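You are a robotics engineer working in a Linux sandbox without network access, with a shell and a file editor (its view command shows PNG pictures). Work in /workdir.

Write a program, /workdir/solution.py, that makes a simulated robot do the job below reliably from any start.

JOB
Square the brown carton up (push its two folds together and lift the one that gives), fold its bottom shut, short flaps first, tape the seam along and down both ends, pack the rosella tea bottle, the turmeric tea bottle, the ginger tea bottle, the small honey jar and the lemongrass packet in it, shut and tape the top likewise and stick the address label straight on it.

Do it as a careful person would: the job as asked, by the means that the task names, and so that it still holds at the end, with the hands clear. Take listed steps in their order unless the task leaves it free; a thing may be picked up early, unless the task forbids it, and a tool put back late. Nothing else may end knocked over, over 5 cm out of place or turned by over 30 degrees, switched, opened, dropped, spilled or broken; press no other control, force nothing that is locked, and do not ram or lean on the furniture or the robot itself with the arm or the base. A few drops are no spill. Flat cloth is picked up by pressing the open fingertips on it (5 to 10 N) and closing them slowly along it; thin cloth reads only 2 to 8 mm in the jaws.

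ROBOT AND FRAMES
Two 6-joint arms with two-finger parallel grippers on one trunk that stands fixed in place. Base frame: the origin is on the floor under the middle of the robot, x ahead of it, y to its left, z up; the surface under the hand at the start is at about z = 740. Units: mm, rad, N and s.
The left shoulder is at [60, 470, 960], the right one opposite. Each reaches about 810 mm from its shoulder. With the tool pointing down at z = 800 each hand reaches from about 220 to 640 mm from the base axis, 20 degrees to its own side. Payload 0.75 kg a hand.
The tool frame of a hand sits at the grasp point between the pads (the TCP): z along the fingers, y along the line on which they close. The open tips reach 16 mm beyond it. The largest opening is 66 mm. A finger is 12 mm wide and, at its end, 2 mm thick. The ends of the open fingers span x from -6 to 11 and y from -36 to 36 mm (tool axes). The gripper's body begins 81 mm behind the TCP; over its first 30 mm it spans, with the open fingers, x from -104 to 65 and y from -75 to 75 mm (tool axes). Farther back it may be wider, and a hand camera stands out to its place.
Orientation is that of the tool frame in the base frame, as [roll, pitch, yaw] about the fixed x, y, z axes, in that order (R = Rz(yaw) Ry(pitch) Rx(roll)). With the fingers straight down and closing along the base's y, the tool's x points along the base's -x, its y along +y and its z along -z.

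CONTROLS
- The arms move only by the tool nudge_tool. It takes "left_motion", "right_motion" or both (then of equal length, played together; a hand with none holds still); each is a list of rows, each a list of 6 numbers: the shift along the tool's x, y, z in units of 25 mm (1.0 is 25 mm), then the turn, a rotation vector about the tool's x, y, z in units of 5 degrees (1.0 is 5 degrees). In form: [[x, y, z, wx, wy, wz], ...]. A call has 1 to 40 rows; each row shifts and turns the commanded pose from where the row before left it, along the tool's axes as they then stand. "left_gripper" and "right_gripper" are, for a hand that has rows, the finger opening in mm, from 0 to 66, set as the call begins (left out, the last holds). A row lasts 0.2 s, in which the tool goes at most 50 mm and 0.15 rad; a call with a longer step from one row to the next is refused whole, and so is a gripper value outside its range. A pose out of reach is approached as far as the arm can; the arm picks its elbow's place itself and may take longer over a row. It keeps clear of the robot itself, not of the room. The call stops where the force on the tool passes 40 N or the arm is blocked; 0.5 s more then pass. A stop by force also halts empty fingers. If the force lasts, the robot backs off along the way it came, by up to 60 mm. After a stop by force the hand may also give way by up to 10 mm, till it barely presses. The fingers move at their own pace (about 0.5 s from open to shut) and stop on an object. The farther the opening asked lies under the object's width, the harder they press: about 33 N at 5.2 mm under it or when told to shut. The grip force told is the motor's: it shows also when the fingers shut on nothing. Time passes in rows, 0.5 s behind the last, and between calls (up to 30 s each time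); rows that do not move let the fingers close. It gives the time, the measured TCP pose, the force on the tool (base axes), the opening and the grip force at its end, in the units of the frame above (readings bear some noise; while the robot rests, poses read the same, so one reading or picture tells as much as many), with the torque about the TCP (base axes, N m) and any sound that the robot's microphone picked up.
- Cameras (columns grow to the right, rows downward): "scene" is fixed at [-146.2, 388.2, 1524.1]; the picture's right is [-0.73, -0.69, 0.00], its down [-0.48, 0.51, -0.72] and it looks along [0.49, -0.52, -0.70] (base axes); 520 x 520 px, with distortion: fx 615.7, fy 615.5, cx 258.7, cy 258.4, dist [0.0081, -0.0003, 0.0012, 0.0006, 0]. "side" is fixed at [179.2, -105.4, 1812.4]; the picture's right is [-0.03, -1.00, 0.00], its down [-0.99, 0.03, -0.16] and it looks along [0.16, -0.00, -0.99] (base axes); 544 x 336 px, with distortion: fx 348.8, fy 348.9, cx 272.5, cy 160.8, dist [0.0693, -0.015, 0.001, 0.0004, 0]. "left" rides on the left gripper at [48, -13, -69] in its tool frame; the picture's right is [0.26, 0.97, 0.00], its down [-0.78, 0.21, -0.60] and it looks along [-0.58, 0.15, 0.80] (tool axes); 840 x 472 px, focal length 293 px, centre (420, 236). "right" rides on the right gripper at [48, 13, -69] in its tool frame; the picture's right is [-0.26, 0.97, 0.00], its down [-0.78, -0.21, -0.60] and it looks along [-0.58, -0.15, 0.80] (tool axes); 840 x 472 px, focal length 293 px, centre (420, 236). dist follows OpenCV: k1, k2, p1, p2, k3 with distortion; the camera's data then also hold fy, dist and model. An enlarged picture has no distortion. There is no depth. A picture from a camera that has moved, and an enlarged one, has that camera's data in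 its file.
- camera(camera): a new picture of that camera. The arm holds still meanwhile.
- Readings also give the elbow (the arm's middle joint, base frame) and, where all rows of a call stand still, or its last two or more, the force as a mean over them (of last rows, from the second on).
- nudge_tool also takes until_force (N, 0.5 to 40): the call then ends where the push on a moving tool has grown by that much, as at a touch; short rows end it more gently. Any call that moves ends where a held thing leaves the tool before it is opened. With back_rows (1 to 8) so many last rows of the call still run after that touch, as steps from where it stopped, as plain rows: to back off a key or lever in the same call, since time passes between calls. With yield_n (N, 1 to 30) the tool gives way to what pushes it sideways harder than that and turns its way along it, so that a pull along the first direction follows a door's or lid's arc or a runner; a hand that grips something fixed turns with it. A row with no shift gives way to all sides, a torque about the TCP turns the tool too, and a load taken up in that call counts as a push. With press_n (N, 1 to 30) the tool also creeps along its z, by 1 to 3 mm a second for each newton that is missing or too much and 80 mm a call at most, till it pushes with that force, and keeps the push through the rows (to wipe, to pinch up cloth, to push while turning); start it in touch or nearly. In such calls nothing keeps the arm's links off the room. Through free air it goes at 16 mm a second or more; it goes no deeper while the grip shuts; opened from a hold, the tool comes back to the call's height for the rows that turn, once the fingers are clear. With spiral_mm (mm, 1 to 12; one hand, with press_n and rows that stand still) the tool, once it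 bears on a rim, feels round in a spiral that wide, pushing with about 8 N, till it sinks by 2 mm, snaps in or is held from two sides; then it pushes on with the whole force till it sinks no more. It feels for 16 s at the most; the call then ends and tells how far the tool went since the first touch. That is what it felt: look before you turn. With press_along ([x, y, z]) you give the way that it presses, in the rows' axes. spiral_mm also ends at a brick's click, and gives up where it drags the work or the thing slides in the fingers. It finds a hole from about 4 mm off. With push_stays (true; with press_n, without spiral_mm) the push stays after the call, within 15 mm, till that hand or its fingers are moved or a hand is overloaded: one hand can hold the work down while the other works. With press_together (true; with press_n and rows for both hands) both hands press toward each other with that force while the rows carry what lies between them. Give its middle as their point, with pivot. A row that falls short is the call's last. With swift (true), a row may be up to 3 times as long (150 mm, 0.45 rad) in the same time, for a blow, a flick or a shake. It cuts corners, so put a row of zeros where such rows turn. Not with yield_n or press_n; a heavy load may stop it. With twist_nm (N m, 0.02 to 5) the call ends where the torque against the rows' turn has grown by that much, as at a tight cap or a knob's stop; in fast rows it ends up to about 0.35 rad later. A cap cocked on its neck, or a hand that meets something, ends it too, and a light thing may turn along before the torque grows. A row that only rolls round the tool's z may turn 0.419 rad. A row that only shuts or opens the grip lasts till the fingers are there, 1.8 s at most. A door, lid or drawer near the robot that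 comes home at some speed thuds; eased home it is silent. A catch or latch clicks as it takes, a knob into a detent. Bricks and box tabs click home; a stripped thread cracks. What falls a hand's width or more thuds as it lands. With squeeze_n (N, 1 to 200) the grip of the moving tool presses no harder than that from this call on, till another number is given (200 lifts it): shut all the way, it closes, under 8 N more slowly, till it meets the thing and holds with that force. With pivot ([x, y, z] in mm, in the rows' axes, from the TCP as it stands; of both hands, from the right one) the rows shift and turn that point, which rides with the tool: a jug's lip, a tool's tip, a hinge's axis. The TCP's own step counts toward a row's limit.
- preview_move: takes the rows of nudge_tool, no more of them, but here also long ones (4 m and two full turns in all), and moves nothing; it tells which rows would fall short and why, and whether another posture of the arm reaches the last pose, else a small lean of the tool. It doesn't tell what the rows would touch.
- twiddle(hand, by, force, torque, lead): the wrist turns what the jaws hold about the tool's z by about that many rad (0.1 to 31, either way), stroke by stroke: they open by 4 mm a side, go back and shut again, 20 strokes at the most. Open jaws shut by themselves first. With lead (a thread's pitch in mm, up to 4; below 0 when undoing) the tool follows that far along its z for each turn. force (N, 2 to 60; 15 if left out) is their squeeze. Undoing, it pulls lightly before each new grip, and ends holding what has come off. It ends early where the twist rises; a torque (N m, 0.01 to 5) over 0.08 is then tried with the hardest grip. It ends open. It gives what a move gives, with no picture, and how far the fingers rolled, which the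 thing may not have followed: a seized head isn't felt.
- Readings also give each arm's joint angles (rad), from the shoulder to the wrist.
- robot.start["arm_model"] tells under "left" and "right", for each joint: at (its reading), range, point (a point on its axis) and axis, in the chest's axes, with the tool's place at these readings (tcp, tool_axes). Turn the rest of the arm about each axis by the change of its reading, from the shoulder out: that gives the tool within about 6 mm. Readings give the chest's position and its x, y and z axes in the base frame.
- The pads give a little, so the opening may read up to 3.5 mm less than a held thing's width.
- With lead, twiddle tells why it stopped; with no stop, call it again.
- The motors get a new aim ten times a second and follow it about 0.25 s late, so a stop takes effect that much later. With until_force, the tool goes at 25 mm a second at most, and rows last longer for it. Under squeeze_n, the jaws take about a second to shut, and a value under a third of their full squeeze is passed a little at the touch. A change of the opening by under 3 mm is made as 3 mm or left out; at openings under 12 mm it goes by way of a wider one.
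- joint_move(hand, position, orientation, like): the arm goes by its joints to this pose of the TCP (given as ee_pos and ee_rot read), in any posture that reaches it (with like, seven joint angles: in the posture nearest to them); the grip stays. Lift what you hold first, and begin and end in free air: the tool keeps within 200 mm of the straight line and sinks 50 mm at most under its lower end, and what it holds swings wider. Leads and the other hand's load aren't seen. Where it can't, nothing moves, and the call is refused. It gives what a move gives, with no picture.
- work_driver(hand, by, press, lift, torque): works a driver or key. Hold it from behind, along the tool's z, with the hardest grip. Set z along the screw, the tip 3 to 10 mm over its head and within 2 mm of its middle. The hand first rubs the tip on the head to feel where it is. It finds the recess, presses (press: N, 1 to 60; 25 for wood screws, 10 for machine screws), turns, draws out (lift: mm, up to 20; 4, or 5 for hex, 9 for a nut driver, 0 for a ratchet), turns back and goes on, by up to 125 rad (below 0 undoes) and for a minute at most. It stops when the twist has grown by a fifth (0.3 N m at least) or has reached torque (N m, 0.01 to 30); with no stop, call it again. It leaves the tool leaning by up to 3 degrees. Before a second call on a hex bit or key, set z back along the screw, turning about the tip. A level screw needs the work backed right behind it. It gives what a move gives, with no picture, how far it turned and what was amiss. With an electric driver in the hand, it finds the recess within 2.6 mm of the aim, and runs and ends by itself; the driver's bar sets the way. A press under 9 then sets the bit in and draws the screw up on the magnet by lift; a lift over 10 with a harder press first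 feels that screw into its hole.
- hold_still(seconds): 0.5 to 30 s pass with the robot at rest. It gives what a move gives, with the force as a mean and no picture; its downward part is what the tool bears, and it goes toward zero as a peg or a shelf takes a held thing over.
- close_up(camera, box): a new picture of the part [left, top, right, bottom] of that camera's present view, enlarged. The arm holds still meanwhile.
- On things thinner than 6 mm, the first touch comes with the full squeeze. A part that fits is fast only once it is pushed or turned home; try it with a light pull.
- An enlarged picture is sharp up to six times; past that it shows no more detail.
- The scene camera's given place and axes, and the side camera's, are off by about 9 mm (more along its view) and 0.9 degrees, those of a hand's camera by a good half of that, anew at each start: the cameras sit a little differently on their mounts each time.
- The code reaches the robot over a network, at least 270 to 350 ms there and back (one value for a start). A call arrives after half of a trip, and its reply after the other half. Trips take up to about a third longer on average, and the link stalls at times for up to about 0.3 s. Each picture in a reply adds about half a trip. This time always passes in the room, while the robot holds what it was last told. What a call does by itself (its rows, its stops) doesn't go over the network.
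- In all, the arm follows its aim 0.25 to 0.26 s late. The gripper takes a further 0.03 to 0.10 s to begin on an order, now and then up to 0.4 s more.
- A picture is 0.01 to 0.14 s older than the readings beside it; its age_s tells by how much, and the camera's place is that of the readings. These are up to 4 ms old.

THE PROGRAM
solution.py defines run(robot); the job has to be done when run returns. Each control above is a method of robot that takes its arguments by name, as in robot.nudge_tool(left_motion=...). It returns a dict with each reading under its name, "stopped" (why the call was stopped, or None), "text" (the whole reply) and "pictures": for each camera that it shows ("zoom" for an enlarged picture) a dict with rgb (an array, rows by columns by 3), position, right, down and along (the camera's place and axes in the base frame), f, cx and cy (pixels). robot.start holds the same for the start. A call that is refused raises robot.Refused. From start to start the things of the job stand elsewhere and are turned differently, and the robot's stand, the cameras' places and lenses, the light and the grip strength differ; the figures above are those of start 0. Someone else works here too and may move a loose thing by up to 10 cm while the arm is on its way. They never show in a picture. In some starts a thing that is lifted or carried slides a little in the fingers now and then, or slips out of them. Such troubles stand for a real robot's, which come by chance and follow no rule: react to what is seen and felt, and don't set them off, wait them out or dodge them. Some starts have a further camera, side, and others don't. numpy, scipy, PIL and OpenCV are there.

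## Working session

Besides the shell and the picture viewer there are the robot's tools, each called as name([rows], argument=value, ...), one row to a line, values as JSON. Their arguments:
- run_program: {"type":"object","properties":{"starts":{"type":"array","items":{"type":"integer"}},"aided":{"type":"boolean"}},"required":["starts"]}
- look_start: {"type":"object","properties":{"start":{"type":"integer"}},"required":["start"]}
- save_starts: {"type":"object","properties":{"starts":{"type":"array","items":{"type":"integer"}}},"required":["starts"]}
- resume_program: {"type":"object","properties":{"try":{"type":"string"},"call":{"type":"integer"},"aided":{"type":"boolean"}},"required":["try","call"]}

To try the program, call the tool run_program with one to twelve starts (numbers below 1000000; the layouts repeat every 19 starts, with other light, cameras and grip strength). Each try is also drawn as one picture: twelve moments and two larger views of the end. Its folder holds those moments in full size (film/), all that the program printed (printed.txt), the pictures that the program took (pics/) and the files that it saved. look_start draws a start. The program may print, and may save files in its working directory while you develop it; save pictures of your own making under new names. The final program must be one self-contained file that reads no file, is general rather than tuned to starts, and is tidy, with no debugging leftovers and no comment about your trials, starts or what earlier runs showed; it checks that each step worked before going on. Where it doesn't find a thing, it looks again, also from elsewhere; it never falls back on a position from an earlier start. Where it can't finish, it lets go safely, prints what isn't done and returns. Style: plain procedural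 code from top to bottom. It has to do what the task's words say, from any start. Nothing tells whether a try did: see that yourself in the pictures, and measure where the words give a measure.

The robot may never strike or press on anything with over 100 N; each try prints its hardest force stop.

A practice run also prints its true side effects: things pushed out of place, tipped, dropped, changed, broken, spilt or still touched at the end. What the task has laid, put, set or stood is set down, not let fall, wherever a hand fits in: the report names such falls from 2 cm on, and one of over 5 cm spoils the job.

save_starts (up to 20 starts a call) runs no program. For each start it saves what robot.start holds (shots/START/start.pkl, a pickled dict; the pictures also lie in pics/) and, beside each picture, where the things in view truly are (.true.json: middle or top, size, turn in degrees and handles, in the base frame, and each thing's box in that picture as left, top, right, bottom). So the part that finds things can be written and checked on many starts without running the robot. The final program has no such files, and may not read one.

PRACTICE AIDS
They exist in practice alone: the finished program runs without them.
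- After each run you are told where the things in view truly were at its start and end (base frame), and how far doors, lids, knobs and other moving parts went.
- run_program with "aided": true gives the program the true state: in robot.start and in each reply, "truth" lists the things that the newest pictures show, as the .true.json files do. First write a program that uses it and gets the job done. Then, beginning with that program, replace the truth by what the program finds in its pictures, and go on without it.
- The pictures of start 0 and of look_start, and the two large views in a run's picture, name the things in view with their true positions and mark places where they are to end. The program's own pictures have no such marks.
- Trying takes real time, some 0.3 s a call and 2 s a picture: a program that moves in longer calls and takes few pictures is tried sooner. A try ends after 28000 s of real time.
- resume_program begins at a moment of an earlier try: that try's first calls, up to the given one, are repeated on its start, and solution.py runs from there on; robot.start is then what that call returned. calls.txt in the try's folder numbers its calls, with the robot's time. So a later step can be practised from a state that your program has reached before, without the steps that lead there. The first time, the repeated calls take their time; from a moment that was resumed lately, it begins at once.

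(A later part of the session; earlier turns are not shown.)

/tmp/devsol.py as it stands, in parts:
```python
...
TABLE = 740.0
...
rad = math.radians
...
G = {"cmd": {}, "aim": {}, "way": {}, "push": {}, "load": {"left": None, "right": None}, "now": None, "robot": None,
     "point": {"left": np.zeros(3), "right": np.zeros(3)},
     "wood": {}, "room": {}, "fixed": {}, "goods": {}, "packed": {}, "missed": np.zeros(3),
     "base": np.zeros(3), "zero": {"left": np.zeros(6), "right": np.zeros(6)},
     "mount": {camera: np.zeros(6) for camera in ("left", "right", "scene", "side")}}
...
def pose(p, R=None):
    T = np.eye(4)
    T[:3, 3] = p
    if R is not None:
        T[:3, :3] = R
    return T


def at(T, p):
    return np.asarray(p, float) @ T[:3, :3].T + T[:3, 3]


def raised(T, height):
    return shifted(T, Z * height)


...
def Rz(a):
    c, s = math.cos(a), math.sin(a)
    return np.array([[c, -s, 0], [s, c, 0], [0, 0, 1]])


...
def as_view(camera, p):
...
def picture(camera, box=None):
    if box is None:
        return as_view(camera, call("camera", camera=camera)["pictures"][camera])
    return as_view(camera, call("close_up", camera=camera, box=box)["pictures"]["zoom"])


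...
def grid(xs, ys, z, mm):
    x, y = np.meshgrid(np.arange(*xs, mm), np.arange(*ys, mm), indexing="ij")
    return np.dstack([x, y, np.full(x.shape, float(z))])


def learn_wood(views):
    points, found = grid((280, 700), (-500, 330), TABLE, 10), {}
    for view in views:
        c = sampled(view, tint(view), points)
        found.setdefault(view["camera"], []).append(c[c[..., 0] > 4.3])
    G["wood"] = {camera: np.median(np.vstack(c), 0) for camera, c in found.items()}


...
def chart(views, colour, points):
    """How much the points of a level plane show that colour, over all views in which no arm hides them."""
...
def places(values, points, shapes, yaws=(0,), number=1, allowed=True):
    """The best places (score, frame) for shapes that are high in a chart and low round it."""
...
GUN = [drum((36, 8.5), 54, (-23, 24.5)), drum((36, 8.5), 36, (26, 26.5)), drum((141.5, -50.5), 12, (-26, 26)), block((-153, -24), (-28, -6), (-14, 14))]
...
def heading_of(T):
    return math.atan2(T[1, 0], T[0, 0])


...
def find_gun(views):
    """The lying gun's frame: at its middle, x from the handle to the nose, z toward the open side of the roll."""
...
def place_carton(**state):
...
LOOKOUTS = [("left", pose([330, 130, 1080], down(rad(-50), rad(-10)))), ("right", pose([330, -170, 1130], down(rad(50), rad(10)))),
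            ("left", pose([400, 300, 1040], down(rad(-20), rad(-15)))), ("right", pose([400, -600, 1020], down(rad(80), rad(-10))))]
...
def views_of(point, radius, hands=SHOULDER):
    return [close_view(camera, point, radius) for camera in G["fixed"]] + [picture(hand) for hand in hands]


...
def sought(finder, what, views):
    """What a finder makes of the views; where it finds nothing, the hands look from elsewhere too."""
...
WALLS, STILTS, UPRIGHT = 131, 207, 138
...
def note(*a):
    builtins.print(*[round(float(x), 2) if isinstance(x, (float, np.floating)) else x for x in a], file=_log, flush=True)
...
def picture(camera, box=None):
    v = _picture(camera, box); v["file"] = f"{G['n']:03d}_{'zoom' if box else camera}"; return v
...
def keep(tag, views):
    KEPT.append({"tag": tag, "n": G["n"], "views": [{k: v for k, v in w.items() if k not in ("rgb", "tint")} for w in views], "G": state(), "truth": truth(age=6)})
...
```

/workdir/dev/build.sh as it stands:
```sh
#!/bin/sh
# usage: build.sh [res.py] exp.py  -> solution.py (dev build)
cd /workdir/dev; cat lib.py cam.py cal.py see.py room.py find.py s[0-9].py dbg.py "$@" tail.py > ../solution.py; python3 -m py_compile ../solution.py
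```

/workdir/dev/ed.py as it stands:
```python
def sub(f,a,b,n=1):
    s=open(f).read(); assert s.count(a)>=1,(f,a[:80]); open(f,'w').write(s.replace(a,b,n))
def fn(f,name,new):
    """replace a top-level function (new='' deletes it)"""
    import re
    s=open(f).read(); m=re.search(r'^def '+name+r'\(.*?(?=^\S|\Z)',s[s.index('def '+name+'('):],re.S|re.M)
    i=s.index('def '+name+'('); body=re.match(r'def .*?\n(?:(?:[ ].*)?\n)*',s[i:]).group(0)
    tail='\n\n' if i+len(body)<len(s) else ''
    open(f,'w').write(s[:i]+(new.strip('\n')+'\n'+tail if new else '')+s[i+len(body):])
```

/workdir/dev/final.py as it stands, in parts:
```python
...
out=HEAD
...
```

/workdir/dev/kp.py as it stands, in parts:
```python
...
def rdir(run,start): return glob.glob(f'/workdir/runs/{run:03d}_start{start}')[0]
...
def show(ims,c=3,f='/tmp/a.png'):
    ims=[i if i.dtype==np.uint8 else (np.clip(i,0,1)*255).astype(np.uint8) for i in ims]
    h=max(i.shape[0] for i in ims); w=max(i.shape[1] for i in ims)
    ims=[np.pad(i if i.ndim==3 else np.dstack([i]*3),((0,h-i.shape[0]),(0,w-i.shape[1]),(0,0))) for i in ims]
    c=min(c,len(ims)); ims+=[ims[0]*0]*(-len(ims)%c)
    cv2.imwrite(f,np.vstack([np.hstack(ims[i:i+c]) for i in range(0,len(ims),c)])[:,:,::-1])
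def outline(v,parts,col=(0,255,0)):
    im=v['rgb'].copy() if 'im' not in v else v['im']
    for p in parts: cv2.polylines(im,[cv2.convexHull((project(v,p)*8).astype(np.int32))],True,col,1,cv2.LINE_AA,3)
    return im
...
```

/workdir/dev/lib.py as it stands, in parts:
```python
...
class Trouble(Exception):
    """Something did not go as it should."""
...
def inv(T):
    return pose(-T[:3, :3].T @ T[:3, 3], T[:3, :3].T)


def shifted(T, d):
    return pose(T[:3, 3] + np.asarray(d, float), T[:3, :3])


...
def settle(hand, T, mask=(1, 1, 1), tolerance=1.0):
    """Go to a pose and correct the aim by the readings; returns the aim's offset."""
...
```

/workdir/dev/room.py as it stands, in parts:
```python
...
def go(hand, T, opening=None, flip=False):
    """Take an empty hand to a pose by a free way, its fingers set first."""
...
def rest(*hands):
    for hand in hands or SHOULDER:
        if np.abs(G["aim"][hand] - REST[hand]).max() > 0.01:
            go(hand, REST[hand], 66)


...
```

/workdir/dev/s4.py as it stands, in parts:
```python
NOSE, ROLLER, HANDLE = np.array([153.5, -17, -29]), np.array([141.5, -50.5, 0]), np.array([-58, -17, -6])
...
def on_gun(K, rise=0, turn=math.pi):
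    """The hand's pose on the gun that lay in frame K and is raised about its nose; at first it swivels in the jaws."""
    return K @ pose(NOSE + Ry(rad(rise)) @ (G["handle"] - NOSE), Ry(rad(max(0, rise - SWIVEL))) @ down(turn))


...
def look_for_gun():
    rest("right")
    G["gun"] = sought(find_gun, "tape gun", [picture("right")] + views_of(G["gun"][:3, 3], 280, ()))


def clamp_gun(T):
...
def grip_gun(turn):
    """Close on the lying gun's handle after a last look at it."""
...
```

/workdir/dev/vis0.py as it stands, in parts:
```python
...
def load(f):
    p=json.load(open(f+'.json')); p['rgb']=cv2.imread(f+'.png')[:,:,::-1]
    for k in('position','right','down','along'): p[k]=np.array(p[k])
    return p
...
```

```bash
cd /workdir/dev; cat > t34.py <<'E'
exec(open('/workdir/dev/kp.py').read())
import json
C=pose([48,13,-69],Rot.from_matrix(np.array([[-.26,.97,0],[-.78,-.21,-.6],[-.58,-.15,.8]]).T).as_matrix())
G['handle']=HANDLE; K=pose([0,0,TABLE+29])
def view(f,T=None):
    j=json.load(open(f)); P=pose(j['position'],Rot.from_matrix(np.column_stack([j['right'],j['down'],j['along']])).as_matrix())
    return dict(camera='right',rgb=cv2.imread(f[:-4]+'png')[:,:,::-1].copy(),T=P if T is None else T,K=np.array([[j['f'],0,420],[0,j['f'],236],[0,0,1.]]),dist=np.zeros(5),size=(472,840))
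ims=[]
for d in sorted(glob.glob(f'/workdir/runs/{sys.argv[1]}_*')):
    fs=sorted(glob.glob(d+'/pics/*_right.json'),key=lambda f:int(os.path.basename(f).split('_')[0]))
    G['wood']={}; learn_wood([view(f) for f in fs[:20]]); out=[]
    for f in fs[20:]:
        j=json.load(open(f))
        if j['position'][2]<900 and j['position'][1]<-420 and j['along'][2]<-0.75:
            turn=math.pi if j['along'][0]<0 else 0
            v=view(f,raised(on_gun(K,0,turn),45)@C); points=grid((-220,220),(-220,220),TABLE+36,2); ch=chart([v],'blue',points)
            s,seen=places(ch,points,[((-88,-17),(64,10),0)],[0])[0]; out.append((os.path.basename(f)[:4],int(turn),round(s,2),seen[:2,3].tolist()))
            if '136' in d and len(ims)<4: ims.append(cv2.resize(ch,None,fx=2,fy=2))
    print(d[-3:],*out)
if ims: show(ims,4)
E
python3 t34.py 118; python3 t34.py 109
```

```text
136 ('382_', 3, 0.98, [-8.0, 0.0]) ('981_', 3, 0.91, [-8.0, -12.0]) ('1002', 3, 0.93, [-6.0, -12.0]) ('1024', 3, 0.9, [-10.0, -14.0]) ('1045', 3, 0.9, [-8.0, -12.0]) ('1067', 3, 0.9, [-10.0, -14.0])
137 ('464_', 3, 1.0, [2.0, 4.0]) ('1061', 3, 0.99, [2.0, 4.0])
138 ('389_', 3, 0.94, [0.0, 2.0]) ('1021', 3, 0.96, [-2.0, 2.0])
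139 ('385_', 3, 0.97, [-4.0, -6.0]) ('1016', 3, 0.97, [-4.0, -8.0])
140 ('407_', 0, 0.78, [10.0, -2.0]) ('417_', 3, 0.94, [-12.0, 0.0]) ('1098', 3, 0.94, [-16.0, 4.0])
141 ('409_', 3, 0.94, [-24.0, 6.0]) ('1325', 3, 0.93, [-24.0, 6.0])
142 ('432_', 3, 0.88, [-2.0, -2.0]) ('1035', 3, 0.88, [-2.0, -2.0])
143 ('447_', 3, 0.93, [0.0, 4.0]) ('1104', 3, 0.94, [2.0, 4.0])
144 ('383_', 3, 0.93, [0.0, 4.0]) ('985_', 3, 0.96, [0.0, 6.0])
145 ('365_', 3, 0.98, [-2.0, -4.0]) ('1000', 3, 0.98, [-2.0, -4.0])
146 ('417_', 3, 0.94, [-16.0, -4.0]) ('1092', 3, 0.94, [0.0, -2.0])
147 ('379_', 3, 0.95, [-8.0, 10.0]) ('1002', 3, 0.95, [-10.0, 10.0])
124 ('433_', 3, 0.96, [-2.0, 8.0]) ('1079', 3, 0.95, [2.0, 6.0])
125 ('387_', 3, 0.95, [-6.0, 2.0]) ('1147', 3, 0.95, [-2.0, 2.0])
126 ('366_', 3, 0.98, [-2.0, 6.0]) ('1017', 3, 0.98, [-2.0, 6.0])
127 ('419_', 3, 0.94, [-4.0, 2.0]) ('1085', 3, 0.94, [-4.0, -2.0])
128 ('395_', 3, 0.99, [4.0, 2.0]) ('1057', 3, 0.97, [4.0, 4.0])
129 ('374_', 3, 0.99, [-4.0, 6.0]) ('1073', 3, 0.99, [0.0, -2.0])
130 ('357_', 3, 0.94, [6.0, 6.0]) ('991_', 3, 0.94, [-18.0, 6.0])
131 ('413_', 3, 0.96, [-4.0, 4.0]) ('1012', 3, 0.96, [-4.0, 4.0])
132 ('456_', 3, 0.98, [0.0, 4.0]) ('1113', 3, 0.99, [-2.0, 2.0])
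133 ('401_', 3, 0.99, [-4.0, 2.0]) ('963_', 3, 0.96, [-4.0, 2.0])
134 ('370_', 3, 0.99, [-8.0, 0.0]) ('1027', 3, 0.99, [-10.0, 0.0])
135 ('414_', 3, 0.98, [2.0, -6.0]) ('1024', 3, 0.97, [4.0, -6.0])
```

```bash
cd /workdir/dev; cat e0.py; cat tail.py; head -3 ../runs/118_start136/calls.txt; cat > e66.py <<'E'
_begin = begin
def begin(robot):
    _begin(robot); G["until"] = 1
E
./build.sh e66.py; head -c 600 res131.py | cut -c1-150; echo; tail -3 res131.py | cut -c1-200; cat ../runs/110_start131/log.txt | cut -c1-150 | head -20; head -3 ../runs/110_start131/calls.txt; sed -n '/^def begin/,$p' s6.py; sed -n '/^def begin/,/^def /p' lib.py
```

```text
_run = run
def run(robot):
    for t in robot.start.get("truth", []): TRUTH[t["name"]] = dict(t, n=G["n"])
    try:
        _run(robot)
    except Exception:
        import traceback
        note("CRASH", [l.strip()[:150] for l in traceback.format_exc().splitlines() if not set(l) <= set(" ~^") and 'File' not in l][3:], G.get("why"))
    note("END", G["n"], round(G["now"]["time_s"]), "MB", resource.getrusage(0).ru_maxrss // 1024)
    if REC: REC[-1]["G"] = state()
    pickle.dump(REC, open("rec.pkl", "wb")); pickle.dump(KEPT, open("kept.pkl", "wb"))
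1 1.5 s joint_move
2 3.2 s joint_move
3 10.0 s nudge_tool

def begin(robot):
    import base64,zlib
    g,now,tr=pickle.loads(zlib.decompress(base64.b64decode(b'eJzdWwt4E1XaTklTChQol4UCyqYuiwiCBVxALs5YwICFbrnjcmmn6aRJSJOQS68gQQptZbYFCQK7oFVgocJyExCFc

    g,now,tr=pickle.loads(zlib.decompress(base64.b64decode(b'eJzdWwt4E1XaTklTChQol4UCyqYuiwiCBVxALs5YwICFbrnjcmmn6aRJSJOQS68gQQptZbYFCQK7oFVgocJyExCFckZABKWuDxcB5VIoXgDLRW4Cxf5zOWeSTDKTtNT1//95eJrJnO+
    G.update(g); G["robot"]=robot; G["last"]=robot.start; G["now"]=robot.start if "left_ee_pos" in robot.start else now
    TRUTH.update(tr); G["n"]=83
== 0 finding the things 0 2
calibrated 17981 0.75 {'left': array([-0.4, -0.2,  0.3,  1.4, -1.3,  0. ]), 'right': array([ 0.7,  0.1, -0.1, -2.4, -0.7,  4.2])}
board 640.0 -425.0
overturned [0.33, 0.25, 0.26, 0.21, 0.33, 0.23] [ 483.  -635.5  785.5]
gun 0.63 0.6 [ 470.2 -600.3  769. ] 31 (array([ 468., -600.,  769.]), 31.0, 0)
label 0.85 0.73 (511,10,12)
flat [np.float32(0.86), np.float32(0.86), np.float32(0.18)] (337,-265,6)
   GOODS OFF rosella [276. -86. 795.] tilt 0 off 3 small [336. 137. 772.] tilt 0 off 3
frame 0.0 [ 1.9 -1.6] resid 0.75 {'near': 220, 'left': 400, 'far': 640} gun (array([-0.1, -1.3]), -0.1)
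   flat off [-1.2 -0.6] 0.2
END 82 195 MB 471
1 1.8 s joint_move
2 3.2 s joint_move
3 4.2 s joint_move
def begin(robot):
    G["robot"] = robot
    G["now"] = G["last"] = robot.start
    if "left_ee_pos" not in robot.start:
        call("hold_still", seconds=0.5)
    forget()
```

resume_program(try="118_start136", call=1, aided=true)

```text
start 136: the program ran to its end; ended at 397 s after 188 calls; force stops 0; side effects: none; picture: runs/119_start136/film.png
truly, at the start (base frame, mm): brown carton middle [349.0, -175.0, 742.0], turned -75.0 degrees; rosella tea bottle middle [310.0, 1.0, 795.0], turned 140.0 degrees; brown carton inside top [291.0, -190.0, 818.0], turned -75.0 degrees; turmeric tea bottle middle [402.0, 162.0, 795.0], turned 49.0 degrees; ginger tea bottle middle [344.0, 283.0, 795.0], turned -18.0 degrees; small honey jar middle [407.0, 50.0, 772.0], turned -82.0 degrees; lemongrass packet middle [466.0, 251.0, 770.0], turned 174.0 degrees; address label middle [572.0, 131.0, 815.0], turned -82.0 degrees; brown carton left wall middle [340.0, -141.0, 748.0], turned to 2.0 degrees (shut 90.0, open 0.0); brown carton left bottom flap middle [243.0, -167.0, 748.0], turned to 0.0 degrees (shut 90.0, open 0.0); brown carton front bottom flap middle [249.0, -202.0, 742.0], turned to 0.0 degrees (shut 90.0, open 0.0); brown carton left top flap middle [436.0, -114.0, 748.0], turned to 0.0 degrees (shut 90.0, open 0.0); brown carton front top flap middle [449.0, -147.0, 742.0], turned to 0.0 degrees (shut 90.0, open 0.0); brown carton back wall middle [389.0, -319.0, 751.0], turned to 178.0 degrees (shut 90.0, open 0.0); brown carton back bottom flap middle [288.0, -347.0, 751.0], turned to 0.0 degrees (shut 90.0, open 0.0);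 label feeder middle [598.0, 135.0, 777.0], turned -82.0 degrees
truly, at the end (base frame, mm): brown carton middle [357.0, -216.0, 742.0], turned -95.0 degrees; rosella tea bottle middle [275.0, 90.0, 795.0], turned 140.0 degrees; brown carton inside top [297.0, -210.0, 818.0], turned -95.0 degrees; turmeric tea bottle middle [402.0, 162.0, 795.0], turned 49.0 degrees; ginger tea bottle middle [344.0, 283.0, 795.0], turned -18.0 degrees; small honey jar middle [407.0, 50.0, 772.0], turned -82.0 degrees; lemongrass packet middle [466.0, 251.0, 770.0], turned 174.0 degrees; address label middle [572.0, 131.0, 815.0], turned -82.0 degrees; brown carton back bottom flap middle [252.0, -221.0, 895.0], turned to 0.1 degrees (shut 90.0, open 0.0); brown carton back wall middle [355.0, -231.0, 895.0], turned to 96.1 degrees (shut 90.0, open 0.0); brown carton right bottom flap middle [246.0, -325.0, 818.0], turned to 0.0 degrees (shut 90.0, open 0.0); brown carton right wall middle [345.0, -335.0, 818.0], turned to 83.9 degrees (shut 90.0, open 0.0); brown carton back top flap middle [458.0, -241.0, 895.0], turned to 0.1 degrees (shut 90.0, open 0.0); brown carton front bottom flap middle [253.0, -206.0, 742.0], turned to 0.4 degrees (shut 90.0, open 0.0); brown carton right top flap middle [445.0, -344.0, 818.0], turned to 0.0 degrees (shut 90.0, open 0.0); brown carton left bottom flap middle [267.0, -103.0, 818.0], turned to 0.0 degrees (shut 90.0, open 0.0)
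truly, parts that move: brown carton left wall turns from 90 (shut) to 0 (open) degrees: 2 at the start, 2 to 135 on the way, 83.9 at the end; brown carton left bottom flap turns from 90 (shut) to 0 (open) degrees: 0 at the start, 0 to 0 on the way, 0 at the end; brown carton front bottom flap turns from 90 (shut) to 0 (open) degrees: 0 at the start, 0 to 0.4 on the way, 0.4 at the end; brown carton left top flap turns from 90 (shut) to 0 (open) degrees: 0 at the start, 0 to 0 on the way, 0 at the end; brown carton front top flap turns from 90 (shut) to 0 (open) degrees: 0 at the start, 0 to 0 on the way, 0 at the end; brown carton back wall turns from 90 (shut) to 0 (open) degrees: 178 at the start, 45 to 178 on the way, 96.1 at the end; brown carton back bottom flap turns from 90 (shut) to 0 (open) degrees: 0 at the start, 0 to 0.1 on the way, 0.1 at the end; brown carton back top flap turns from 90 (shut) to 0 (open) degrees: 0 at the start, 0 to 0.1 on the way, 0.1 at the end
The carton is packed, taped and labelled.
```

```bash
cd /workdir/dev; cut -c1-170 ../runs/119_start136/log.txt; cat > t35.py <<'E'
exec(open('/workdir/dev/kp.py').read())
import json
R=pickle.load(open(rdir(119,136)+'/rec.pkl','rb')); G.update(R[-1]['G'])
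print({k:np.round(v,3) for k,v in G['mount'].items()})
def view(n,camera):
    f=f'/workdir/runs/118_start136/pics/{n}.json'
    j=json.load(open(f)); j['rgb']=cv2.imread(f[:-4]+'png')[:,:,::-1].copy()
    v=as_view('scene' if camera=='right' else camera,j)
    if camera=='right': v['camera']='right'; v['T']=v['given']
    return v
place_carton(B=raised(G["work"], UPRIGHT), shear=2, flaps=[52, 52, 90, 90], depth=UPRIGHT)
vs=[view('987_right','right'),view('988_zoom','scene'),view('989_zoom','side')]
K=find_gun(vs); K2=find_gun(vs[1:2]); Kt=pose([459,-558,769],Rz(rad(26)))
ims=[]
for v in vs[1:]:
    v['im']=outline(v,[at(K,p) for p in GUN],(255,0,0)); ims.append(outline(v,[at(Kt,p) for p in GUN]))
show(ims)
E
python3 t35.py
```

```text
== 0 finding the things 0 2
calibrated 27831 -1.5 {'left': array([-0.6,  0.2,  0.1,  0.9,  0.1, -2.6]), 'right': array([ 1. ,  0.3, -0.1, -2.2, -0.6,  0.5])}
board 665.0 -420.0
overturned [0.32, 0.27, 0.33, 0.26, 0.33, 0.25, 0.28, 0.2, 0.27, 0.17, 0.27, 0.17] [ 478.  -584.2  785.5]
gun 0.62 0.56 [ 467.9 -555.9  769. ] 26 (array([ 468., -560.,  769.]), 26.0, 0)
label 0.84 0.6 (569,133,8)
flat [np.float32(0.8), np.float32(0.8), np.float32(0.1)] (348,-175,16)
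   GOODS OFF lemongrass [466. 251. 770.] tilt 0 off 3
frame 0.2 [-1.6  1.5] resid 1.4 {'near': 220, 'left': 475, 'far': 665} gun (array([ 1.2, -2.4]), 0.4)
   flat off [-0.1 -1.5] 0.7
== 1 squaring the carton up 82 210
plan 19.5 19.7 (337,-180,-0) (337,-240,-0) 0
standing room 25.0
transfer left bottle 1 0 (309,2,-0) -> 0 (275,90,-0) lift 30 lean 0
last look bottle 0.85 [ 0.9 -0.1] 0.0
took bottle 1 #92 t=236 |l [309   2 845] e=[-1  1 -2] F=[-2  2  2] g=28.6
held bottle 1 [-0.1  0.7 -2. ] 0.72 
     held off: before [-1.7 -0.   0. ] after [-1.7 -0.   0. ] tilt 0 0.2 0.2
set 0 #102 t=250 |l [275  90 845] e=[0 0 2] F=[ 0  0 12] g=28.6
drag (348,-175,16) (410,-178,9) 60 72.0
dragged #120 t=281 |r [ 400 -107  763] e=[-3 -2 -2] F=[-11  -5  15] g=65.4
drag (410,-178,9) (337,-180,-0) -73 -215.0
dragged #127 t=296 |r [ 343 -395  763] e=[ 2 -1  0] F=[10  0  8] g=65.9
flat [np.float32(0.76), np.float32(0.76), np.float32(0.68)] (373,-185,-4)
   flat off [ 0.6 -1.5] -0.5
standing room 25.0
touch 3 0.6 #145 t=324 |l [379 -60 755] e=[-4  1 -2] F=[-6  8  5] g=0.0
touch -1 2.4 #153 t=333 |r [ 352 -467  755] e=[-1 -1  3] F=[-14   0  27] g=0.0
fold miss -0.63
lifted #159 t=344 |l [385 -60 755] e=[3 2 2] F=[-5 27 14] g=0.0 |r [ 353 -437  793] e=[-1  3  0] F=[ -2 -16  -5] g=0.0
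    C=[ 373 -173  742] -94.8/0 lw=15
30 7.1 #160 t=346 |l [376 -63 756] e=[ -4   2 -14] F=[ 25 -22 -11] g=0.0 |r [ 350 -435  816] e=[-1  1 -1] F=[  3 -14  -4] g=0.0
    C=[ 366 -179  742] -93.8/0 lw=24
45 17.9 #161 t=348 |l [369 -70 756] e=[ -1   5 -19] F=[ 23 -20 -14] g=0.0 |r [ 348 -427  845] e=[0 1 0] F=[-1 -9 -1] g=0.0
    C=[ 361 -188  743] -92.8/1 lw=38
60 36.4 #162 t=350 |l [360 -80 756] e=[  1   6 -16] F=[ 17 -13 -16] g=0.0 |r [ 343 -411  873] e=[-1  1  1] F=[ 0 -7  0] g=0.0
    C=[ 356 -200  744] -91.8/1 lw=53
75 61.4 #163 t=351 |l [353 -92 759] e=[  4   6 -11] F=[ 6  0 -4] g=0.0 |r [ 341 -391  893] e=[1 0 2] F=[-1 -6  1] g=0.0
    C=[ 356 -213  747] -91.8/3 lw=70
84 83.4 #164 t=353 |l [ 352 -101  764] e=[13  7  2] F=[2 7 3] g=0.0 |r [ 336 -374  902] e=[1 0 3] F=[ 0 -3  2] g=0.0
    C=[ 360 -224  750] -94.8/4 lw=82
88 #165 t=354 |r [ 337 -352  906] e=[3 2 5] F=[-8 -6 25] g=0.0
    C=[ 360 -224  750] -94.8/4 lw=91
100 #168 t=361 |r [ 339 -319  905] e=[5 4 6] F=[-1 -2 21] g=0.0
    C=[ 360 -224  742] -93.8/0 lw=99
115 #169 t=363 |r [ 335 -276  891] e=[ 0  1 -1] F=[-1 -2  6] g=0.0
    C=[ 353 -227  742] -94.8/0 lw=118
128 #170 t=365 |r [ 333 -246  868] e=[-2 -2 -4] F=[-4 -4  3] g=0.0
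    C=[ 350 -228  742] -94.8/0 lw=133
136 #171 t=366 |r [ 336 -240  859] e=[ 1 -4  4] F=[-6 -9 27] g=0.0
    C=[ 353 -221  742] -95.8/0 lw=135
116 #172 t=369 |r [ 334 -279  882] e=[-1 -2 -3] F=[ 6  3 -3] g=0.0
    C=[ 356 -214  742] -94.8/0 lw=114
102 #173 t=371 |r [ 334 -314  897] e=[ 0 -1 -1] F=[ 7  3 -3] g=0.0
    C=[ 356 -214  742] -94.8/0 lw=99
92 #174 t=372 |r [ 335 -341  901] e=[0 0 0] F=[ 6  2 -2] g=0.0
    C=[ 356 -214  742] -94.8/0 lw=88
carton 0.45 #188 (289,-217,-5) shear -6 flaps [0 0 0 0] | off [-1.8  0.2 -0.1] yaw -0.4 th 84 [0.1, 0.4, 0.0, 0.0]
END 188 395 MB 468
{'left': array([ 2.92, -1.52,  0.52,  0.  , -0.  , -0.  ]), 'right': array([ 2.64, -3.9 , -3.35,  0.  , -0.01, -0.01]), 'scene': array([ 4.49, -3.67,  8.98, -0.01, -0.  , -0.01]), 'side': array([ 4.21, -3.49,  2.81, -0.  ,  0.  ,  0.  ])}
overturned [0.32, 0.0, 0.33, 0.0, 0.34, 0.0, 0.29, 0.0, 0.3, 0.25, 0.3, 0.0] [ 485.98 -591.59  785.5 ]
gun 0.52 0.54 [ 457.99 -550.94  769.  ] 25 None
gun 0.71 0.76 [ 457.82 -551.89  769.  ] 26 None
```

View /tmp/a.png

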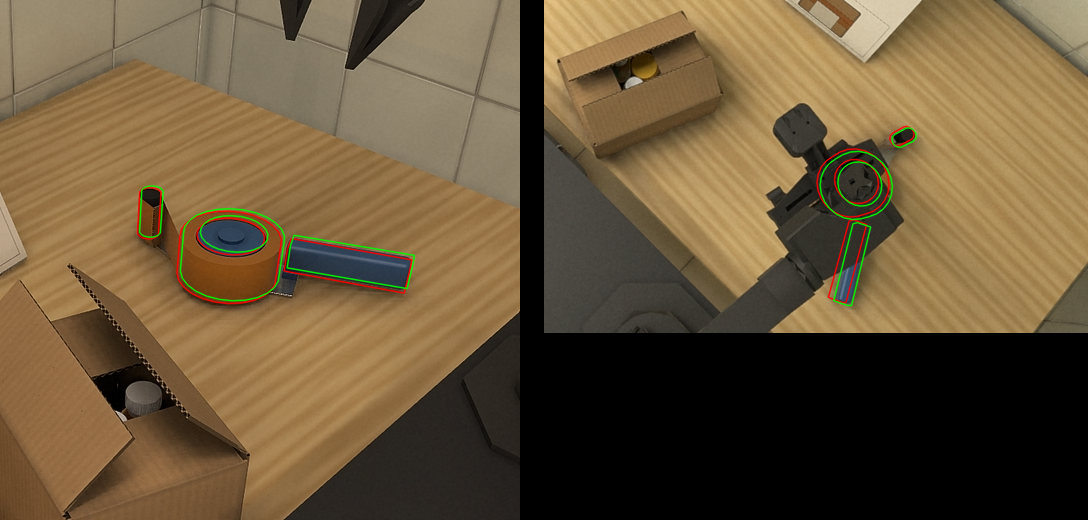

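```bash
cd /workdir; grep -h "^handle" runs/0[6-9]*/log.txt | python3 -c "
import sys,re,numpy as np
a=np.array([[float(x) for x in re.findall(r'-?\d+\.?\d*',l)][:3] for l in sys.stdin]); print(len(a)); print(np.percentile(a,[0,2,10,50,90,98,100],axis=0).round(1))"; cd dev; grep -n "not where it was" *.py | grep -v "^res\|^e[0-9]" | cut -c1-160; sed -n '/^def move/,/^def withdraw/p' lib.py; sed -n '/^def settle/,/^def /p' lib.py room.py
```

```text
145
[[  0.4 -12.6 -31.6]
 [  0.4 -10.2 -28.8]
 [  0.9  -8.2  -3.7]
 [  1.   -4.3  -0.9]
 [  1.    0.    1. ]
 [  1.   16.5   1.7]
 [  1.   22.7   3.2]]
s1.py:168:        raise Trouble(f"the {kind} is not where it was")
s1.py:186:            raise Trouble(f"the {kind} is not where it was")
s4.py:63:        raise Trouble("the tape gun is not where it was")
def move(left=None, right=None, step=25.0, turn=0.11, grip=None, push=None, rest=0, **options):
    """Straight moves through the given poses; two hands' lists are played side by side.

    The commands lead the poses by the joints' sag and friction and by what the push at the end takes."""
    goals = {h: g if isinstance(g, list) else [g] for h, g in (("left", left), ("right", right)) if g is not None}
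    poses = {h: [G["aim"][h]] for h in goals}
    for i in range(max(len(g) for g in goals.values())):
        ends = {h: (poses[h][-1], g[min(i, len(g) - 1)]) for h, g in goals.items()}
        n = max(count(a, b, step, turn) for a, b in ends.values())
        for h, (a, b) in ends.items():
            poses[h] += [blend(a, b, (k + 1) / n) for k in range(n)]
    plan = {}
    for h in goals:
        qs = follow(h, poses[h] + [poses[h][-1]] * rest, joints(h))
        if qs is None:
            raise Trouble(f"the {h} hand cannot reach {np.round(poses[h][-1][:3, 3])}")
        way, before, after = G["way"][h], G["push"][h], np.array(per_hand(push, h, np.zeros(3)), float)
        plan[h] = []
        for k in range(1, len(qs)):
            way = np.clip(way + (qs[k] - qs[k - 1]) / 0.001, -1, 1)
            now = before + (after - before) * min(1, k / min(3, len(qs) - 1))
            q = qs[k] - lag(h, qs[k], way) + give(h, qs[k], now) - G["zero"][h]
            plan[h].append((fk(h, q)[0], fk(h, qs[k])[0], way, now))
    for k in reversed(range(len(plan[h]))):
        ends = {h: (plan[h][k - 1][0] if k else G["cmd"][h], plan[h][k][0]) for h in plan}
        if max(count(a, b, 48, 0.145) for a, b in ends.values()) > 1:
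            for h, (a, b) in ends.items():
                plan[h].insert(k, (blend(a, b, 0.5), *plan[h][k][1:]))
    for i in range(0, len(plan[h]), 40):
        args = dict(options)
        for h in plan:
            args[h + "_motion"] = rows(G["cmd"][h], [p[0] for p in plan[h][i:i + 40]])
            if per_hand(grip, h) is not None:
                args[h + "_gripper"] = float(per_hand(grip, h))
        reply = call("nudge_tool", **args)
        stopped = reply["stopped"] or next((k for k in reply if "out of reach" in k), None)
        if stopped:
            forget()
            raise Trouble(f"a move was stopped ({stopped})")
        for h in plan:
            G["cmd"][h], G["aim"][h], G["way"][h], G["push"][h] = plan[h][i:i + 40][-1]


def forget():
    """After a stop the commands are those under which the hands rest where they are."""
    for h in SHOULDER:
        q, still = joints(h), np.zeros(6)
        G["cmd"][h] = fk(h, q - lag(h, q, still) + give(h, q, np.zeros(3)) - G["zero"][h])[0]
        G["aim"][h], G["way"][h], G["push"][h] = tool(h), still, np.zeros(3)


def mv(hand, goal, **options):
    move(**{hand: goal}, **options)


def rel(hand, shift, **options):
    mv(hand, shifted(G["aim"][hand], shift), **options)


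def between(hand, A, B, n=10):
    """Poses from A to B with the joints turning evenly."""
    a, b = ik(hand, A), ik(hand, B)
    return [A, B] if a is None or b is None else [fk(hand, q)[0] for q in np.linspace(a, b, n + 1)]


def settle(hand, T, mask=(1, 1, 1), tolerance=1.0):
    """Go to a pose and correct the aim by the readings; returns the aim's offset."""
    offset = np.zeros(3)
    for _ in range(3):
        mv(hand, shifted(T, offset), step=6)
        miss = (T[:3, 3] - tool(hand)[:3, 3]) * mask
        if np.abs(miss).max() < tolerance:
            break
        offset += miss
    return offset


def swing(hand, goal):
    """Turn the joints to these angles; this also ties the arm's command to a known pose."""
    way = np.clip((goal - joints(hand)) / 0.005, -1, 1)
    q = goal - lag(hand, goal, way) + give(hand, goal, np.zeros(3)) - G["zero"][hand]
    T, C = fk(hand, goal)[0], fk(hand, q)[0]
    reply = call("joint_move", hand=hand, position=[float(v) for v in C[:3, 3] - G["base"]],
                 orientation=[float(v) for v in Rot.from_matrix(C[:3, :3]).as_euler("xyz")],
                 like=[float(v) for v in np.insert(q, 2, 0)])
    if reply["stopped"]:
        forget()
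        raise Trouble(f"a move was stopped ({reply['stopped']})")
    G["cmd"][hand], G["aim"][hand], G["way"][hand], G["push"][hand] = C, T, way, np.zeros(3)


def begin(robot):
    G["robot"] = robot
    G["now"] = G["last"] = robot.start
    if "left_ee_pos" not in robot.start:
        call("hold_still", seconds=0.5)
    forget()
def settle(hand, T, mask=(1, 1, 1), tolerance=1.0):
    """Go to a pose and correct the aim by the readings; returns the aim's offset."""
    offset = np.zeros(3)
    for _ in range(3):
        mv(hand, shifted(T, offset), step=6)
        miss = (T[:3, 3] - tool(hand)[:3, 3]) * mask
        if np.abs(miss).max() < tolerance:
            break
        offset += miss
    return offset


def swing(hand, goal):
```

```bash
cd /workdir/dev; sed -n 120,364p s1.py | grep -v "#D$"
```

```text
    """The room that the open hand has on its way into pose P, and whence it comes: from above, or else along its fingers."""
    for way in (Z, -P[:3, 2])[:1 + askew]:
        room = room_for(hand, [shifted(P, way * d) for d in (0, 20, 45, 80)], opening_for(name), solids)
        if room > 4:
            break
    return room, way


def grips(hand, name, leans=None, T=None, without=(), askew=False):
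    """Poses in which the hand can take a good, the best first; askew ones are turned, rolled or set off its middle."""
    T, solids, found = G["goods"][name] if T is None else T, obstacles(name, *without), []
    options, point = grip_options(hand, name, T, leans)
    skews = [(0, 0, 0), (180, 0, 0)] if is_column(name, T) else list(itertools.product((0, 20, -20), (0, 12, -12), (0, 18, -18)))
    for (heading, lean), (turn, roll, off) in itertools.product(options, skews if askew else skews[:1]):
        height = min(0, 40 - abs(lean)) / 5 if is_column(name, T) else abs(roll) / 5
        P = pose(point, Rz(heading)) @ pose([off, 0, height], Rz(rad(turn)) @ Rx(rad(roll)) @ down(0, rad(lean)))
        room, _ = approach(hand, name, P, solids, askew)
        if room > 4:
            twist, skew = abs(wrapped(heading + rad(turn) - bearing(hand, point))), np.abs([wrapped(turn, 180), roll, off]).sum()
            found.append((2 * twist + abs(lean) / 8 + skew / 4 - min(room, 18), P))
    return [P for _, P in sorted(found, key=lambda f: f[0])]


def is_column(name, T):
    return kind_of(name)["radius"] > 0 and attitude_of(T) == 0


def seated(name, T, P):
    """The frame into which a good turns from frame T as the jaws shut on it in pose P."""
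    face = max(np.vstack([T[:3, :3].T, -T[:3, :3].T]), key=lambda axis: axis @ P[:3, 1])
    turn = Rot.from_quat([*np.cross(face, P[:3, 1]), 1 + face @ P[:3, 1]]).as_matrix()
    return T if is_column(name, T) else pose(P[:3, 3], turn) @ pose(-P[:3, 3]) @ T


def last_look(hand, kind, T):
    """The frame of the good that is believed to be in frame T under the hand, by its outline and by its colour."""
    views = views_of(middle_of(kind, T), 110, [hand]) if attitude_of(T) else [picture(hand)]
    best, edges = pinned(views, kind, T, 7)
    sure = edges > (0.4 if attitude_of(T) else 0.62)
    if edges < 0.74 and not attitude_of(T):
        colour, S = spots_of(views, kind, *(T[:2, 3:] + [-64, 64]), 1)[0]
        turn = deg(wrapped(heading_of(S) - heading_of(T), math.pi)) * (kind == "packet")
        other, better = pinned(views, kind, nudged(T, [*(S - T)[:2, 3], turn]))
        best = other if better > edges else best
        sure = sure or (colour > 0.3 and np.linalg.norm((best - S)[:2, 3]) < 15)
    if not sure:
        raise Trouble(f"the {kind} is not where it was")
    return best


def take(hand, name, P):
    """Close on a good after a last look at it; returns the hand's pose in the good's frame.

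    Where that look has missed it and the search after it has found it at the same place, the search is believed."""
    T, kind = G["goods"][name], name.split()[0]
    believed = math.dist(G["missed"], middle_of(name, T)) < 5
    G["missed"] = middle_of(name, T) * (not believed)
    above, (_, way) = 2 * middle_of(name, T)[2] - TABLE + 26 - P[2, 3], approach(hand, name, P, obstacles(name), True)
    go(hand, shifted(P, 80 * way), opening_for(name))
    for limit in (18, 7):
        offset, seen = settle(hand, shifted(P, above * way), (1, 1, 0), 1.5), T if believed else last_look(hand, kind, T)
        change = max(np.linalg.norm(middle_of(name, seen) - middle_of(name, T)), deg(turn_between(seen, T)))
        T, P = seen, seen @ inv(T) @ P
        if change > limit or room_for(hand, [P], opening_for(name), obstacles(name)) < -3:
            raise Trouble(f"the {kind} is not where it was")
        if change < 7:
            break
    G["missed"] = np.zeros(3)
    mv(hand, shifted(P, offset + (above - 6) * way), step=6)
    for height in (0, 5):
        mv(hand, raised(shifted(P, offset), height), step=6)
        rel(hand, [0, 0, 0], grip=0, rest=9, squeeze_n=kind_of(name)["squeeze"])
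        if holds(hand, name):
            return inv(seated(name, T, P)) @ tool(hand)
        set_grip(hand, opening_for(name))
    raise Trouble(f"the {kind} is not in the jaws")


def holds(hand, name):
    return -6 < gap(hand) - width_of(name) < (5 if attitude_of(G["goods"][name]) else 3)


def gauge_good(hand, name, D):
    """The hand's pose in the frame of the good that it carries: D, unless the good is clearly seen to have slid."""
    if not holds(hand, name):
        raise Trouble(f"the {name.split()[0]} slipped from the jaws")
    if attitude_of(G["goods"][name]):
        return D
    T, good = tool(hand) @ inv(D), kind_of(name)
    views = views_of(middle_of(name, T), 110, [hand])

    def hanging(x):
        return T @ pose(D[:3, 3] + unit(np.cross(D[:3, 1], Z)) * x[1] + Z * x[2], rotv(D[:3, 1], rad(x[0]))) @ pose(-D[:3, 3])

    def outline(x):
        return [at(hanging(x), part) for part in [good["top"], *good["body"]]]

    x, score = fit(views, outline, (9, 8, 9))
    slid = score > fit(views, outline, (1, 1.5, 1.5))[1] + 0.115
    return inv(hanging(x)) @ tool(hand) if slid else D


def set_down(hand, Q, opening, aside=(0, 0, 0), highest=26):
    """Lower what the hand holds till it stands, open gently and rise off it; above a rim's height it keeps aside."""
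    Q = shifted(Q, settle(hand, pose([*(Q[:3, 3] + aside)[:2], G["aim"][hand][2, 3] - 6], Q[:3, :3]), (1, 1, 0), 1.5))
    for height, step in ((122, 12), (116, 4), (55, 12), (38, 8), (24, 8), (16, 4), (8, 4), (-1.5, 3)):
        if G["aim"][hand][2, 3] > Q[2, 3] + height:
            mv(hand, shifted(raised(Q, height), np.multiply(aside, height > 120)), step=step)
            if (tool(hand) - Q)[2, 3] > height + (4.5 if height < 24 else 11):
                break
    height, width = (tool(hand) - Q)[2, 3], gap(hand)
    if height > highest:
        raise Trouble("something is in the way of setting down")
    mv(hand, raised(Q, height - 2), grip=0, rest=4, squeeze_n=3)
    set_grip(hand, min(66, width + 5))
    set_grip(hand, opening)
    mv(hand, raised(Q, height + 40), step=8)


def carry(hand, name, P, path, spot, opening, aside=(0, 0, 0)):
    """Take a good in pose P, carry it along a path and stand it on a spot; if that fails, it is put back."""
    T, D = seated(name, G["goods"][name], P), take(hand, name, P)
    try:
        mv(hand, path[0], step=10)
        mv(hand, path[1:], step=15)
        set_down(hand, spot @ gauge_good(hand, name, D), opening, aside)
    except Trouble:
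        nearest = int(np.argmin([np.linalg.norm((C - tool(hand))[:3, 3] * [1, 1, 0.3]) for C in path]))
        mv(hand, path[nearest::-1], step=12)
        if gap(hand) > 15:
            set_down(hand, T @ gauge_good(hand, name, D), opening_for(name), highest=math.inf)
        raise
    rel(hand, [0, 0, max(80, (path[-1] - spot @ D)[2, 3] - kind_of(name)["height"]) - 40], step=12)


def carry_path(hand, name, P, spot, out):
    """The lowest free way on which a good, held in pose P and first drawn that far out sideways, gets over a spot; or None."""
    T, solids, width = seated(name, G["goods"][name], P), obstacles(name, "table"), width_of(name)
    Q, load = spot @ inv(T) @ P, carried(inv(P) @ T, good_balls(name))
    if approach(hand, name, Q, obstacles(name), False)[0] < 6:
        return None
    need = min(15, room_for(hand, [P], width, solids, load) - 2, room_for(hand, [Q], width, solids, load) - 2)
    A = shifted(P, out * unit((Q - P)[:3, 3] * [1, 1, 0] + 1e-6))
    first = [raised(P, 9), raised(A, 9)] if out else []
    for lift in (30, 90, 135):
        path = between(hand, raised(A, lift), raised(Q, lift), 12)
        if (room_for(hand, first + [raised(A, lift / 2)] + path + [raised(Q, lift / 2)], width, solids, load) > need
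                and room_for(hand, path, width, G["room"]["table"], load) > 10):
            return first + path
    return None


def transfer_plan(name, spots, hands=("left",), leans=None, askew=False):
    """A hand, its grip, its way and the first of the spots that it can take a good to; None if there is none."""
    for hand in hands:
        for P, spot in itertools.product(grips(hand, name, leans, askew=askew)[:12], spots):
            path = carry_path(hand, name, P, spot, 0) or askew and carry_path(hand, name, P, spot, 45)
            if path:
                return hand, P, path, spot
    return None


def transfer(name, plan):
    hand, P, path, spot = plan
    rest(*[other for other in SHOULDER if other != hand])
    carry(hand, name, P, path, spot, opening_for(name))
    stand_good(name, spot)


def free_places(name, xs, ys, cost, busy, radius):
    """Places on the table, the cheapest first, that are that far from the other things and from the busy balls."""
    solids, found = obstacles(name, "table"), []
    points = grid(xs, ys, TABLE, 15).reshape(-1, 3)
    for p in points[on_table(points, max(45, radius))]:
        room = distance(np.array([(*p[:2], TABLE + z, radius) for z in (25, 55, 85)]), solids)
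        column = solid(pose(p), (0, 0), (0, 0), (0, kind_of(name)["height"] - 0.65 * radius), radius)
        if room > 15 and (len(busy) == 0 or distance(busy, [column]) > 22):
            found.append((cost(p) - min(room, 50), p))
    return [p for _, p in sorted(found, key=lambda f: f[0])]


def free_spots(name, xs, ys, cost, busy=()):
    """Frames in which a standing good can be stood at the best free places."""
    places_ = free_places(name, xs, ys, cost, busy, 44 if name == "packet" else 25)[:40]
    return [pose(p, Rz(rad(turn)) @ G["goods"][name][:3, :3]) for p in places_ for turn in (0, 45, -45, 90, -90)]


def righting_plan(name, busy, askew):
    """A transfer that tips a fallen good back up, or else one that lays it where a hand gets at it for that."""
    T, k = G["goods"][name], attitude_of(G["goods"][name])
    for A, leans, radius in ((attitudes(name)[k - 1], None, 46), (attitudes(name)[k], LEANS, 60))[askew:]:
        places_ = free_places(name, (200, 600), (0, 390), lambda p: 0.08 * np.linalg.norm(p - T[:3, 3]), busy, radius)
        spots = [pose(p, Rz(rad(yaw))) @ A for p in places_[::1 + len(places_) // 16] for yaw in range(0, 360, 30)]
        plan = transfer_plan(name, [S for S in spots if not attitude_of(S) or len(grips("left", name, T=S)) > 1], SHOULDER, leans, askew)
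        if plan:
            return plan
    return None


def aside_plan(name, ys, cost, busy, askew):
    if attitude_of(G["goods"][name]):
        return righting_plan(name, busy, askew)
    spots = free_spots(name, (200, 600), ys, cost, busy)
    return transfer_plan(name, spots, SHOULDER, LEANS, True) if askew else transfer_plan(name, spots)


def stand_aside(wanted, ys, cost, busy=()):
    """Stand a good up or aside; where no hand gets at it, one that hinders this is taken away from it first."""
    start, chances = G["goods"][wanted][:3, 3], len(grips("left", wanted))
    others = sorted(G["goods"], key=lambda n: np.linalg.norm(G["goods"][n][:3, 3] - start))[1:]
    hindering = [n for n in others if len(grips("left", wanted, without=[n])) > chances]
    for names, askew in (([wanted] + hindering, False), ([wanted], True), (others, False), (others, True)):
        for name in names:
            plan = aside_plan(name, ys, cost if name == wanted else lambda p: -0.08 * np.linalg.norm(p - start), busy, askew)
            if plan and np.abs(plan[3] - G["goods"][name]).max() > 0.3:
                return transfer(name, plan)
    raise Trouble(f"no way is free for the {wanted.split()[0]}")


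def make_room(busy=(), margin=14):
    """Stand fallen goods up, and those that are in the way of the coming moves aside."""
    for _ in range(16):
        names = [n for n, T in G["goods"].items() if attitude_of(T) or (len(busy) and distance(busy, G["room"][n]) < margin)]
        if not names:
            return
        name = max(names, key=lambda n: G["goods"][n][1, 3] + 1000 * bool(grips("left", n)))
        try:
            stand_aside(name, (60, 390), lambda p: 0.08 * np.linalg.norm(p - G["goods"][name][:3, 3]), busy)
            if len(names) > 1:
                continue
        except Trouble as why:
            report(why)
            withdraw(*[hand for hand in SHOULDER if tool(hand)[2, 3] < 960])
        look_for_goods()
    raise Trouble("the goods cannot be stood aside")
```

```bash
cd /workdir; grep "^handle 0\.[0-8]" runs/0[6-9]*/log.txt | cut -c1-80 | tail -22; cd dev; python3 - <<'E'
import sys
sys.path.insert(0,'/workdir/dev')
from ed import *
fn('s4.py','grip_gun','''def grip_gun(turn):
    """Close on the lying gun's handle, where a last look from close by shows it."""
    K = G["gun"]
    go("right", raised(on_gun(K, 0, turn), 75), 60)
    for _ in range(2):
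        offset = settle("right", raised(on_gun(K, 0, turn), 45), (1, 1, 0), 1.5)
        view, points = picture("right"), grid(*(K[:2, 3:] + [-220, 220]), TABLE + 36, 2)
        score, seen = places(chart([view], "blue", points), points, [((-88, -17), (64, 10), 0)], [heading_of(K)])[0]
        along, across, _ = at(inv(K), seen[:3, 3])
        note("handle", round(score, 2), at(inv(K), seen[:3, 3])[:2]); keep("hover", [view])  #D
        if score < 0.3 or abs(along) > 30 or abs(across) > 22:
            break
        if abs(across) < 6:
            return clamp_gun(shifted(on_gun(K, 0, turn), offset))
        K = G["gun"] = K @ pose(across * Y)
    raise Trouble("the tape gun is not where it was")
''')
fn('s4.py','look_for_gun','''def look_for_gun():
    go(*LOOKOUTS[-1])
    views = [picture("right")]
    rest("right")
    G["gun"] = sought(find_gun, "tape gun", views + views_of(G["gun"][:3, 3], 280, ["right"]))
''')
E
grep -n "look_for_gun" s*.py | grep -v smoke; sed -n '/^def go(/,/^def rest/p' room.py; sed -n '/^def rest/,$p' room.py; grep -n "REST" lib.py room.py | head
```

```text
runs/071_start7/log.txt:handle 0.76 [16.5 -0.8]
runs/080_start7/log.txt:handle 0.77 [16.5 -0.9]
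runs/082_start7/log.txt:handle 0.76 [16.5 -0.9]
runs/086_start26/log.txt:handle 0.81 [ 8.2 -0.4]
runs/098_start109/log.txt:handle 0.73 [ -2.4 -17.9]
runs/098_start109/log.txt:handle 0.69 [  1.7 -18.9]
runs/098_start109/log.txt:handle 0.69 [  1.7 -18.9]
runs/098_start109/log.txt:handle 0.68 [  1.7 -18.9]
runs/098_start109/log.txt:handle 0.73 [ -2.5 -17.9]
runs/098_start109/log.txt:handle 0.72 [ -2.4 -17.9]
runs/099_start109/log.txt:handle 0.44 [ 22.7 -27.7]
runs/099_start109/log.txt:handle 0.43 [  5.2 -31.6]
runs/099_start109/log.txt:handle 0.43 [ 15.6 -31.3]
runs/099_start109/log.txt:handle 0.42 [  2.8 -30.1]
runs/099_start109/log.txt:handle 0.42 [  0.1 -28.6]
s4.py:40:def look_for_gun():
s4.py:226:        look_for_gun()
def go(hand, T, opening=None, flip=False):
    """Take an empty hand to a pose by a free way, its fingers set first."""
    if opening is not None and abs(gap(hand) - opening) > 2:
        set_grip(hand, opening, squeeze_n=200)
    goal = ik(hand, T, flip)
    if goal is None:
        raise Trouble(f"the {hand} hand cannot reach {np.round(T[:3, 3])}")
    for q in route(hand, joints(hand), goal):
        swing(hand, q)


def rest(*hands):
def rest(*hands):
    for hand in hands or SHOULDER:
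        if np.abs(G["aim"][hand] - REST[hand]).max() > 0.01:
            go(hand, REST[hand], 66)


def withdraw(*hands):
    """Back the hands out along their fingers and upward, as far as they can."""
    for hand in hands:
        back = -G["aim"][hand][:3, 2]
        for shift in (40 * back + 30 * Z, 40 * back, 20 * back):
            if follow(hand, [shifted(G["aim"][hand], shift * t) for t in np.linspace(0, 1, 8)], joints(hand)) is not None:
                rel(hand, shift, step=10)
                break


def tip_at(point, R, end=(4, 0, 16)):
    """The pose with the fingers' ends at a point."""
    return pose(np.asarray(point, float) - R @ end, R)


def leant(T, axis=None):
    """A pose of the left hand, leant about its fingertips toward the shoulder as far as the arm needs to reach it."""
    tip = at(T, (2, 0, 15))
    toward = np.cross(SHOULDER["left"] - tip, T[:3, 2])
    for angle in range(20):
        P = tip_at(tip, rotv(toward if axis is None else axis * (axis @ toward), rad(angle)) @ T[:3, :3], (2, 0, 15))
        if np.linalg.norm(at(P, [0, 0, -HAND]) - SHOULDER["left"]) < 600:
            break
    return P


def bearing(hand, point):
    return math.atan2(point[1] - SHOULDER[hand][1], point[0] - SHOULDER[hand][0])
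room.py:3:REST = {"left": pose([360, 430, 1000], down(rad(-80), rad(20))), "right": pose([360, -440, 1080], down(rad(80), rad(20)))}
room.py:115:        if np.abs(G["aim"][hand] - REST[hand]).max() > 0.01:
room.py:116:            go(hand, REST[hand], 66)
```

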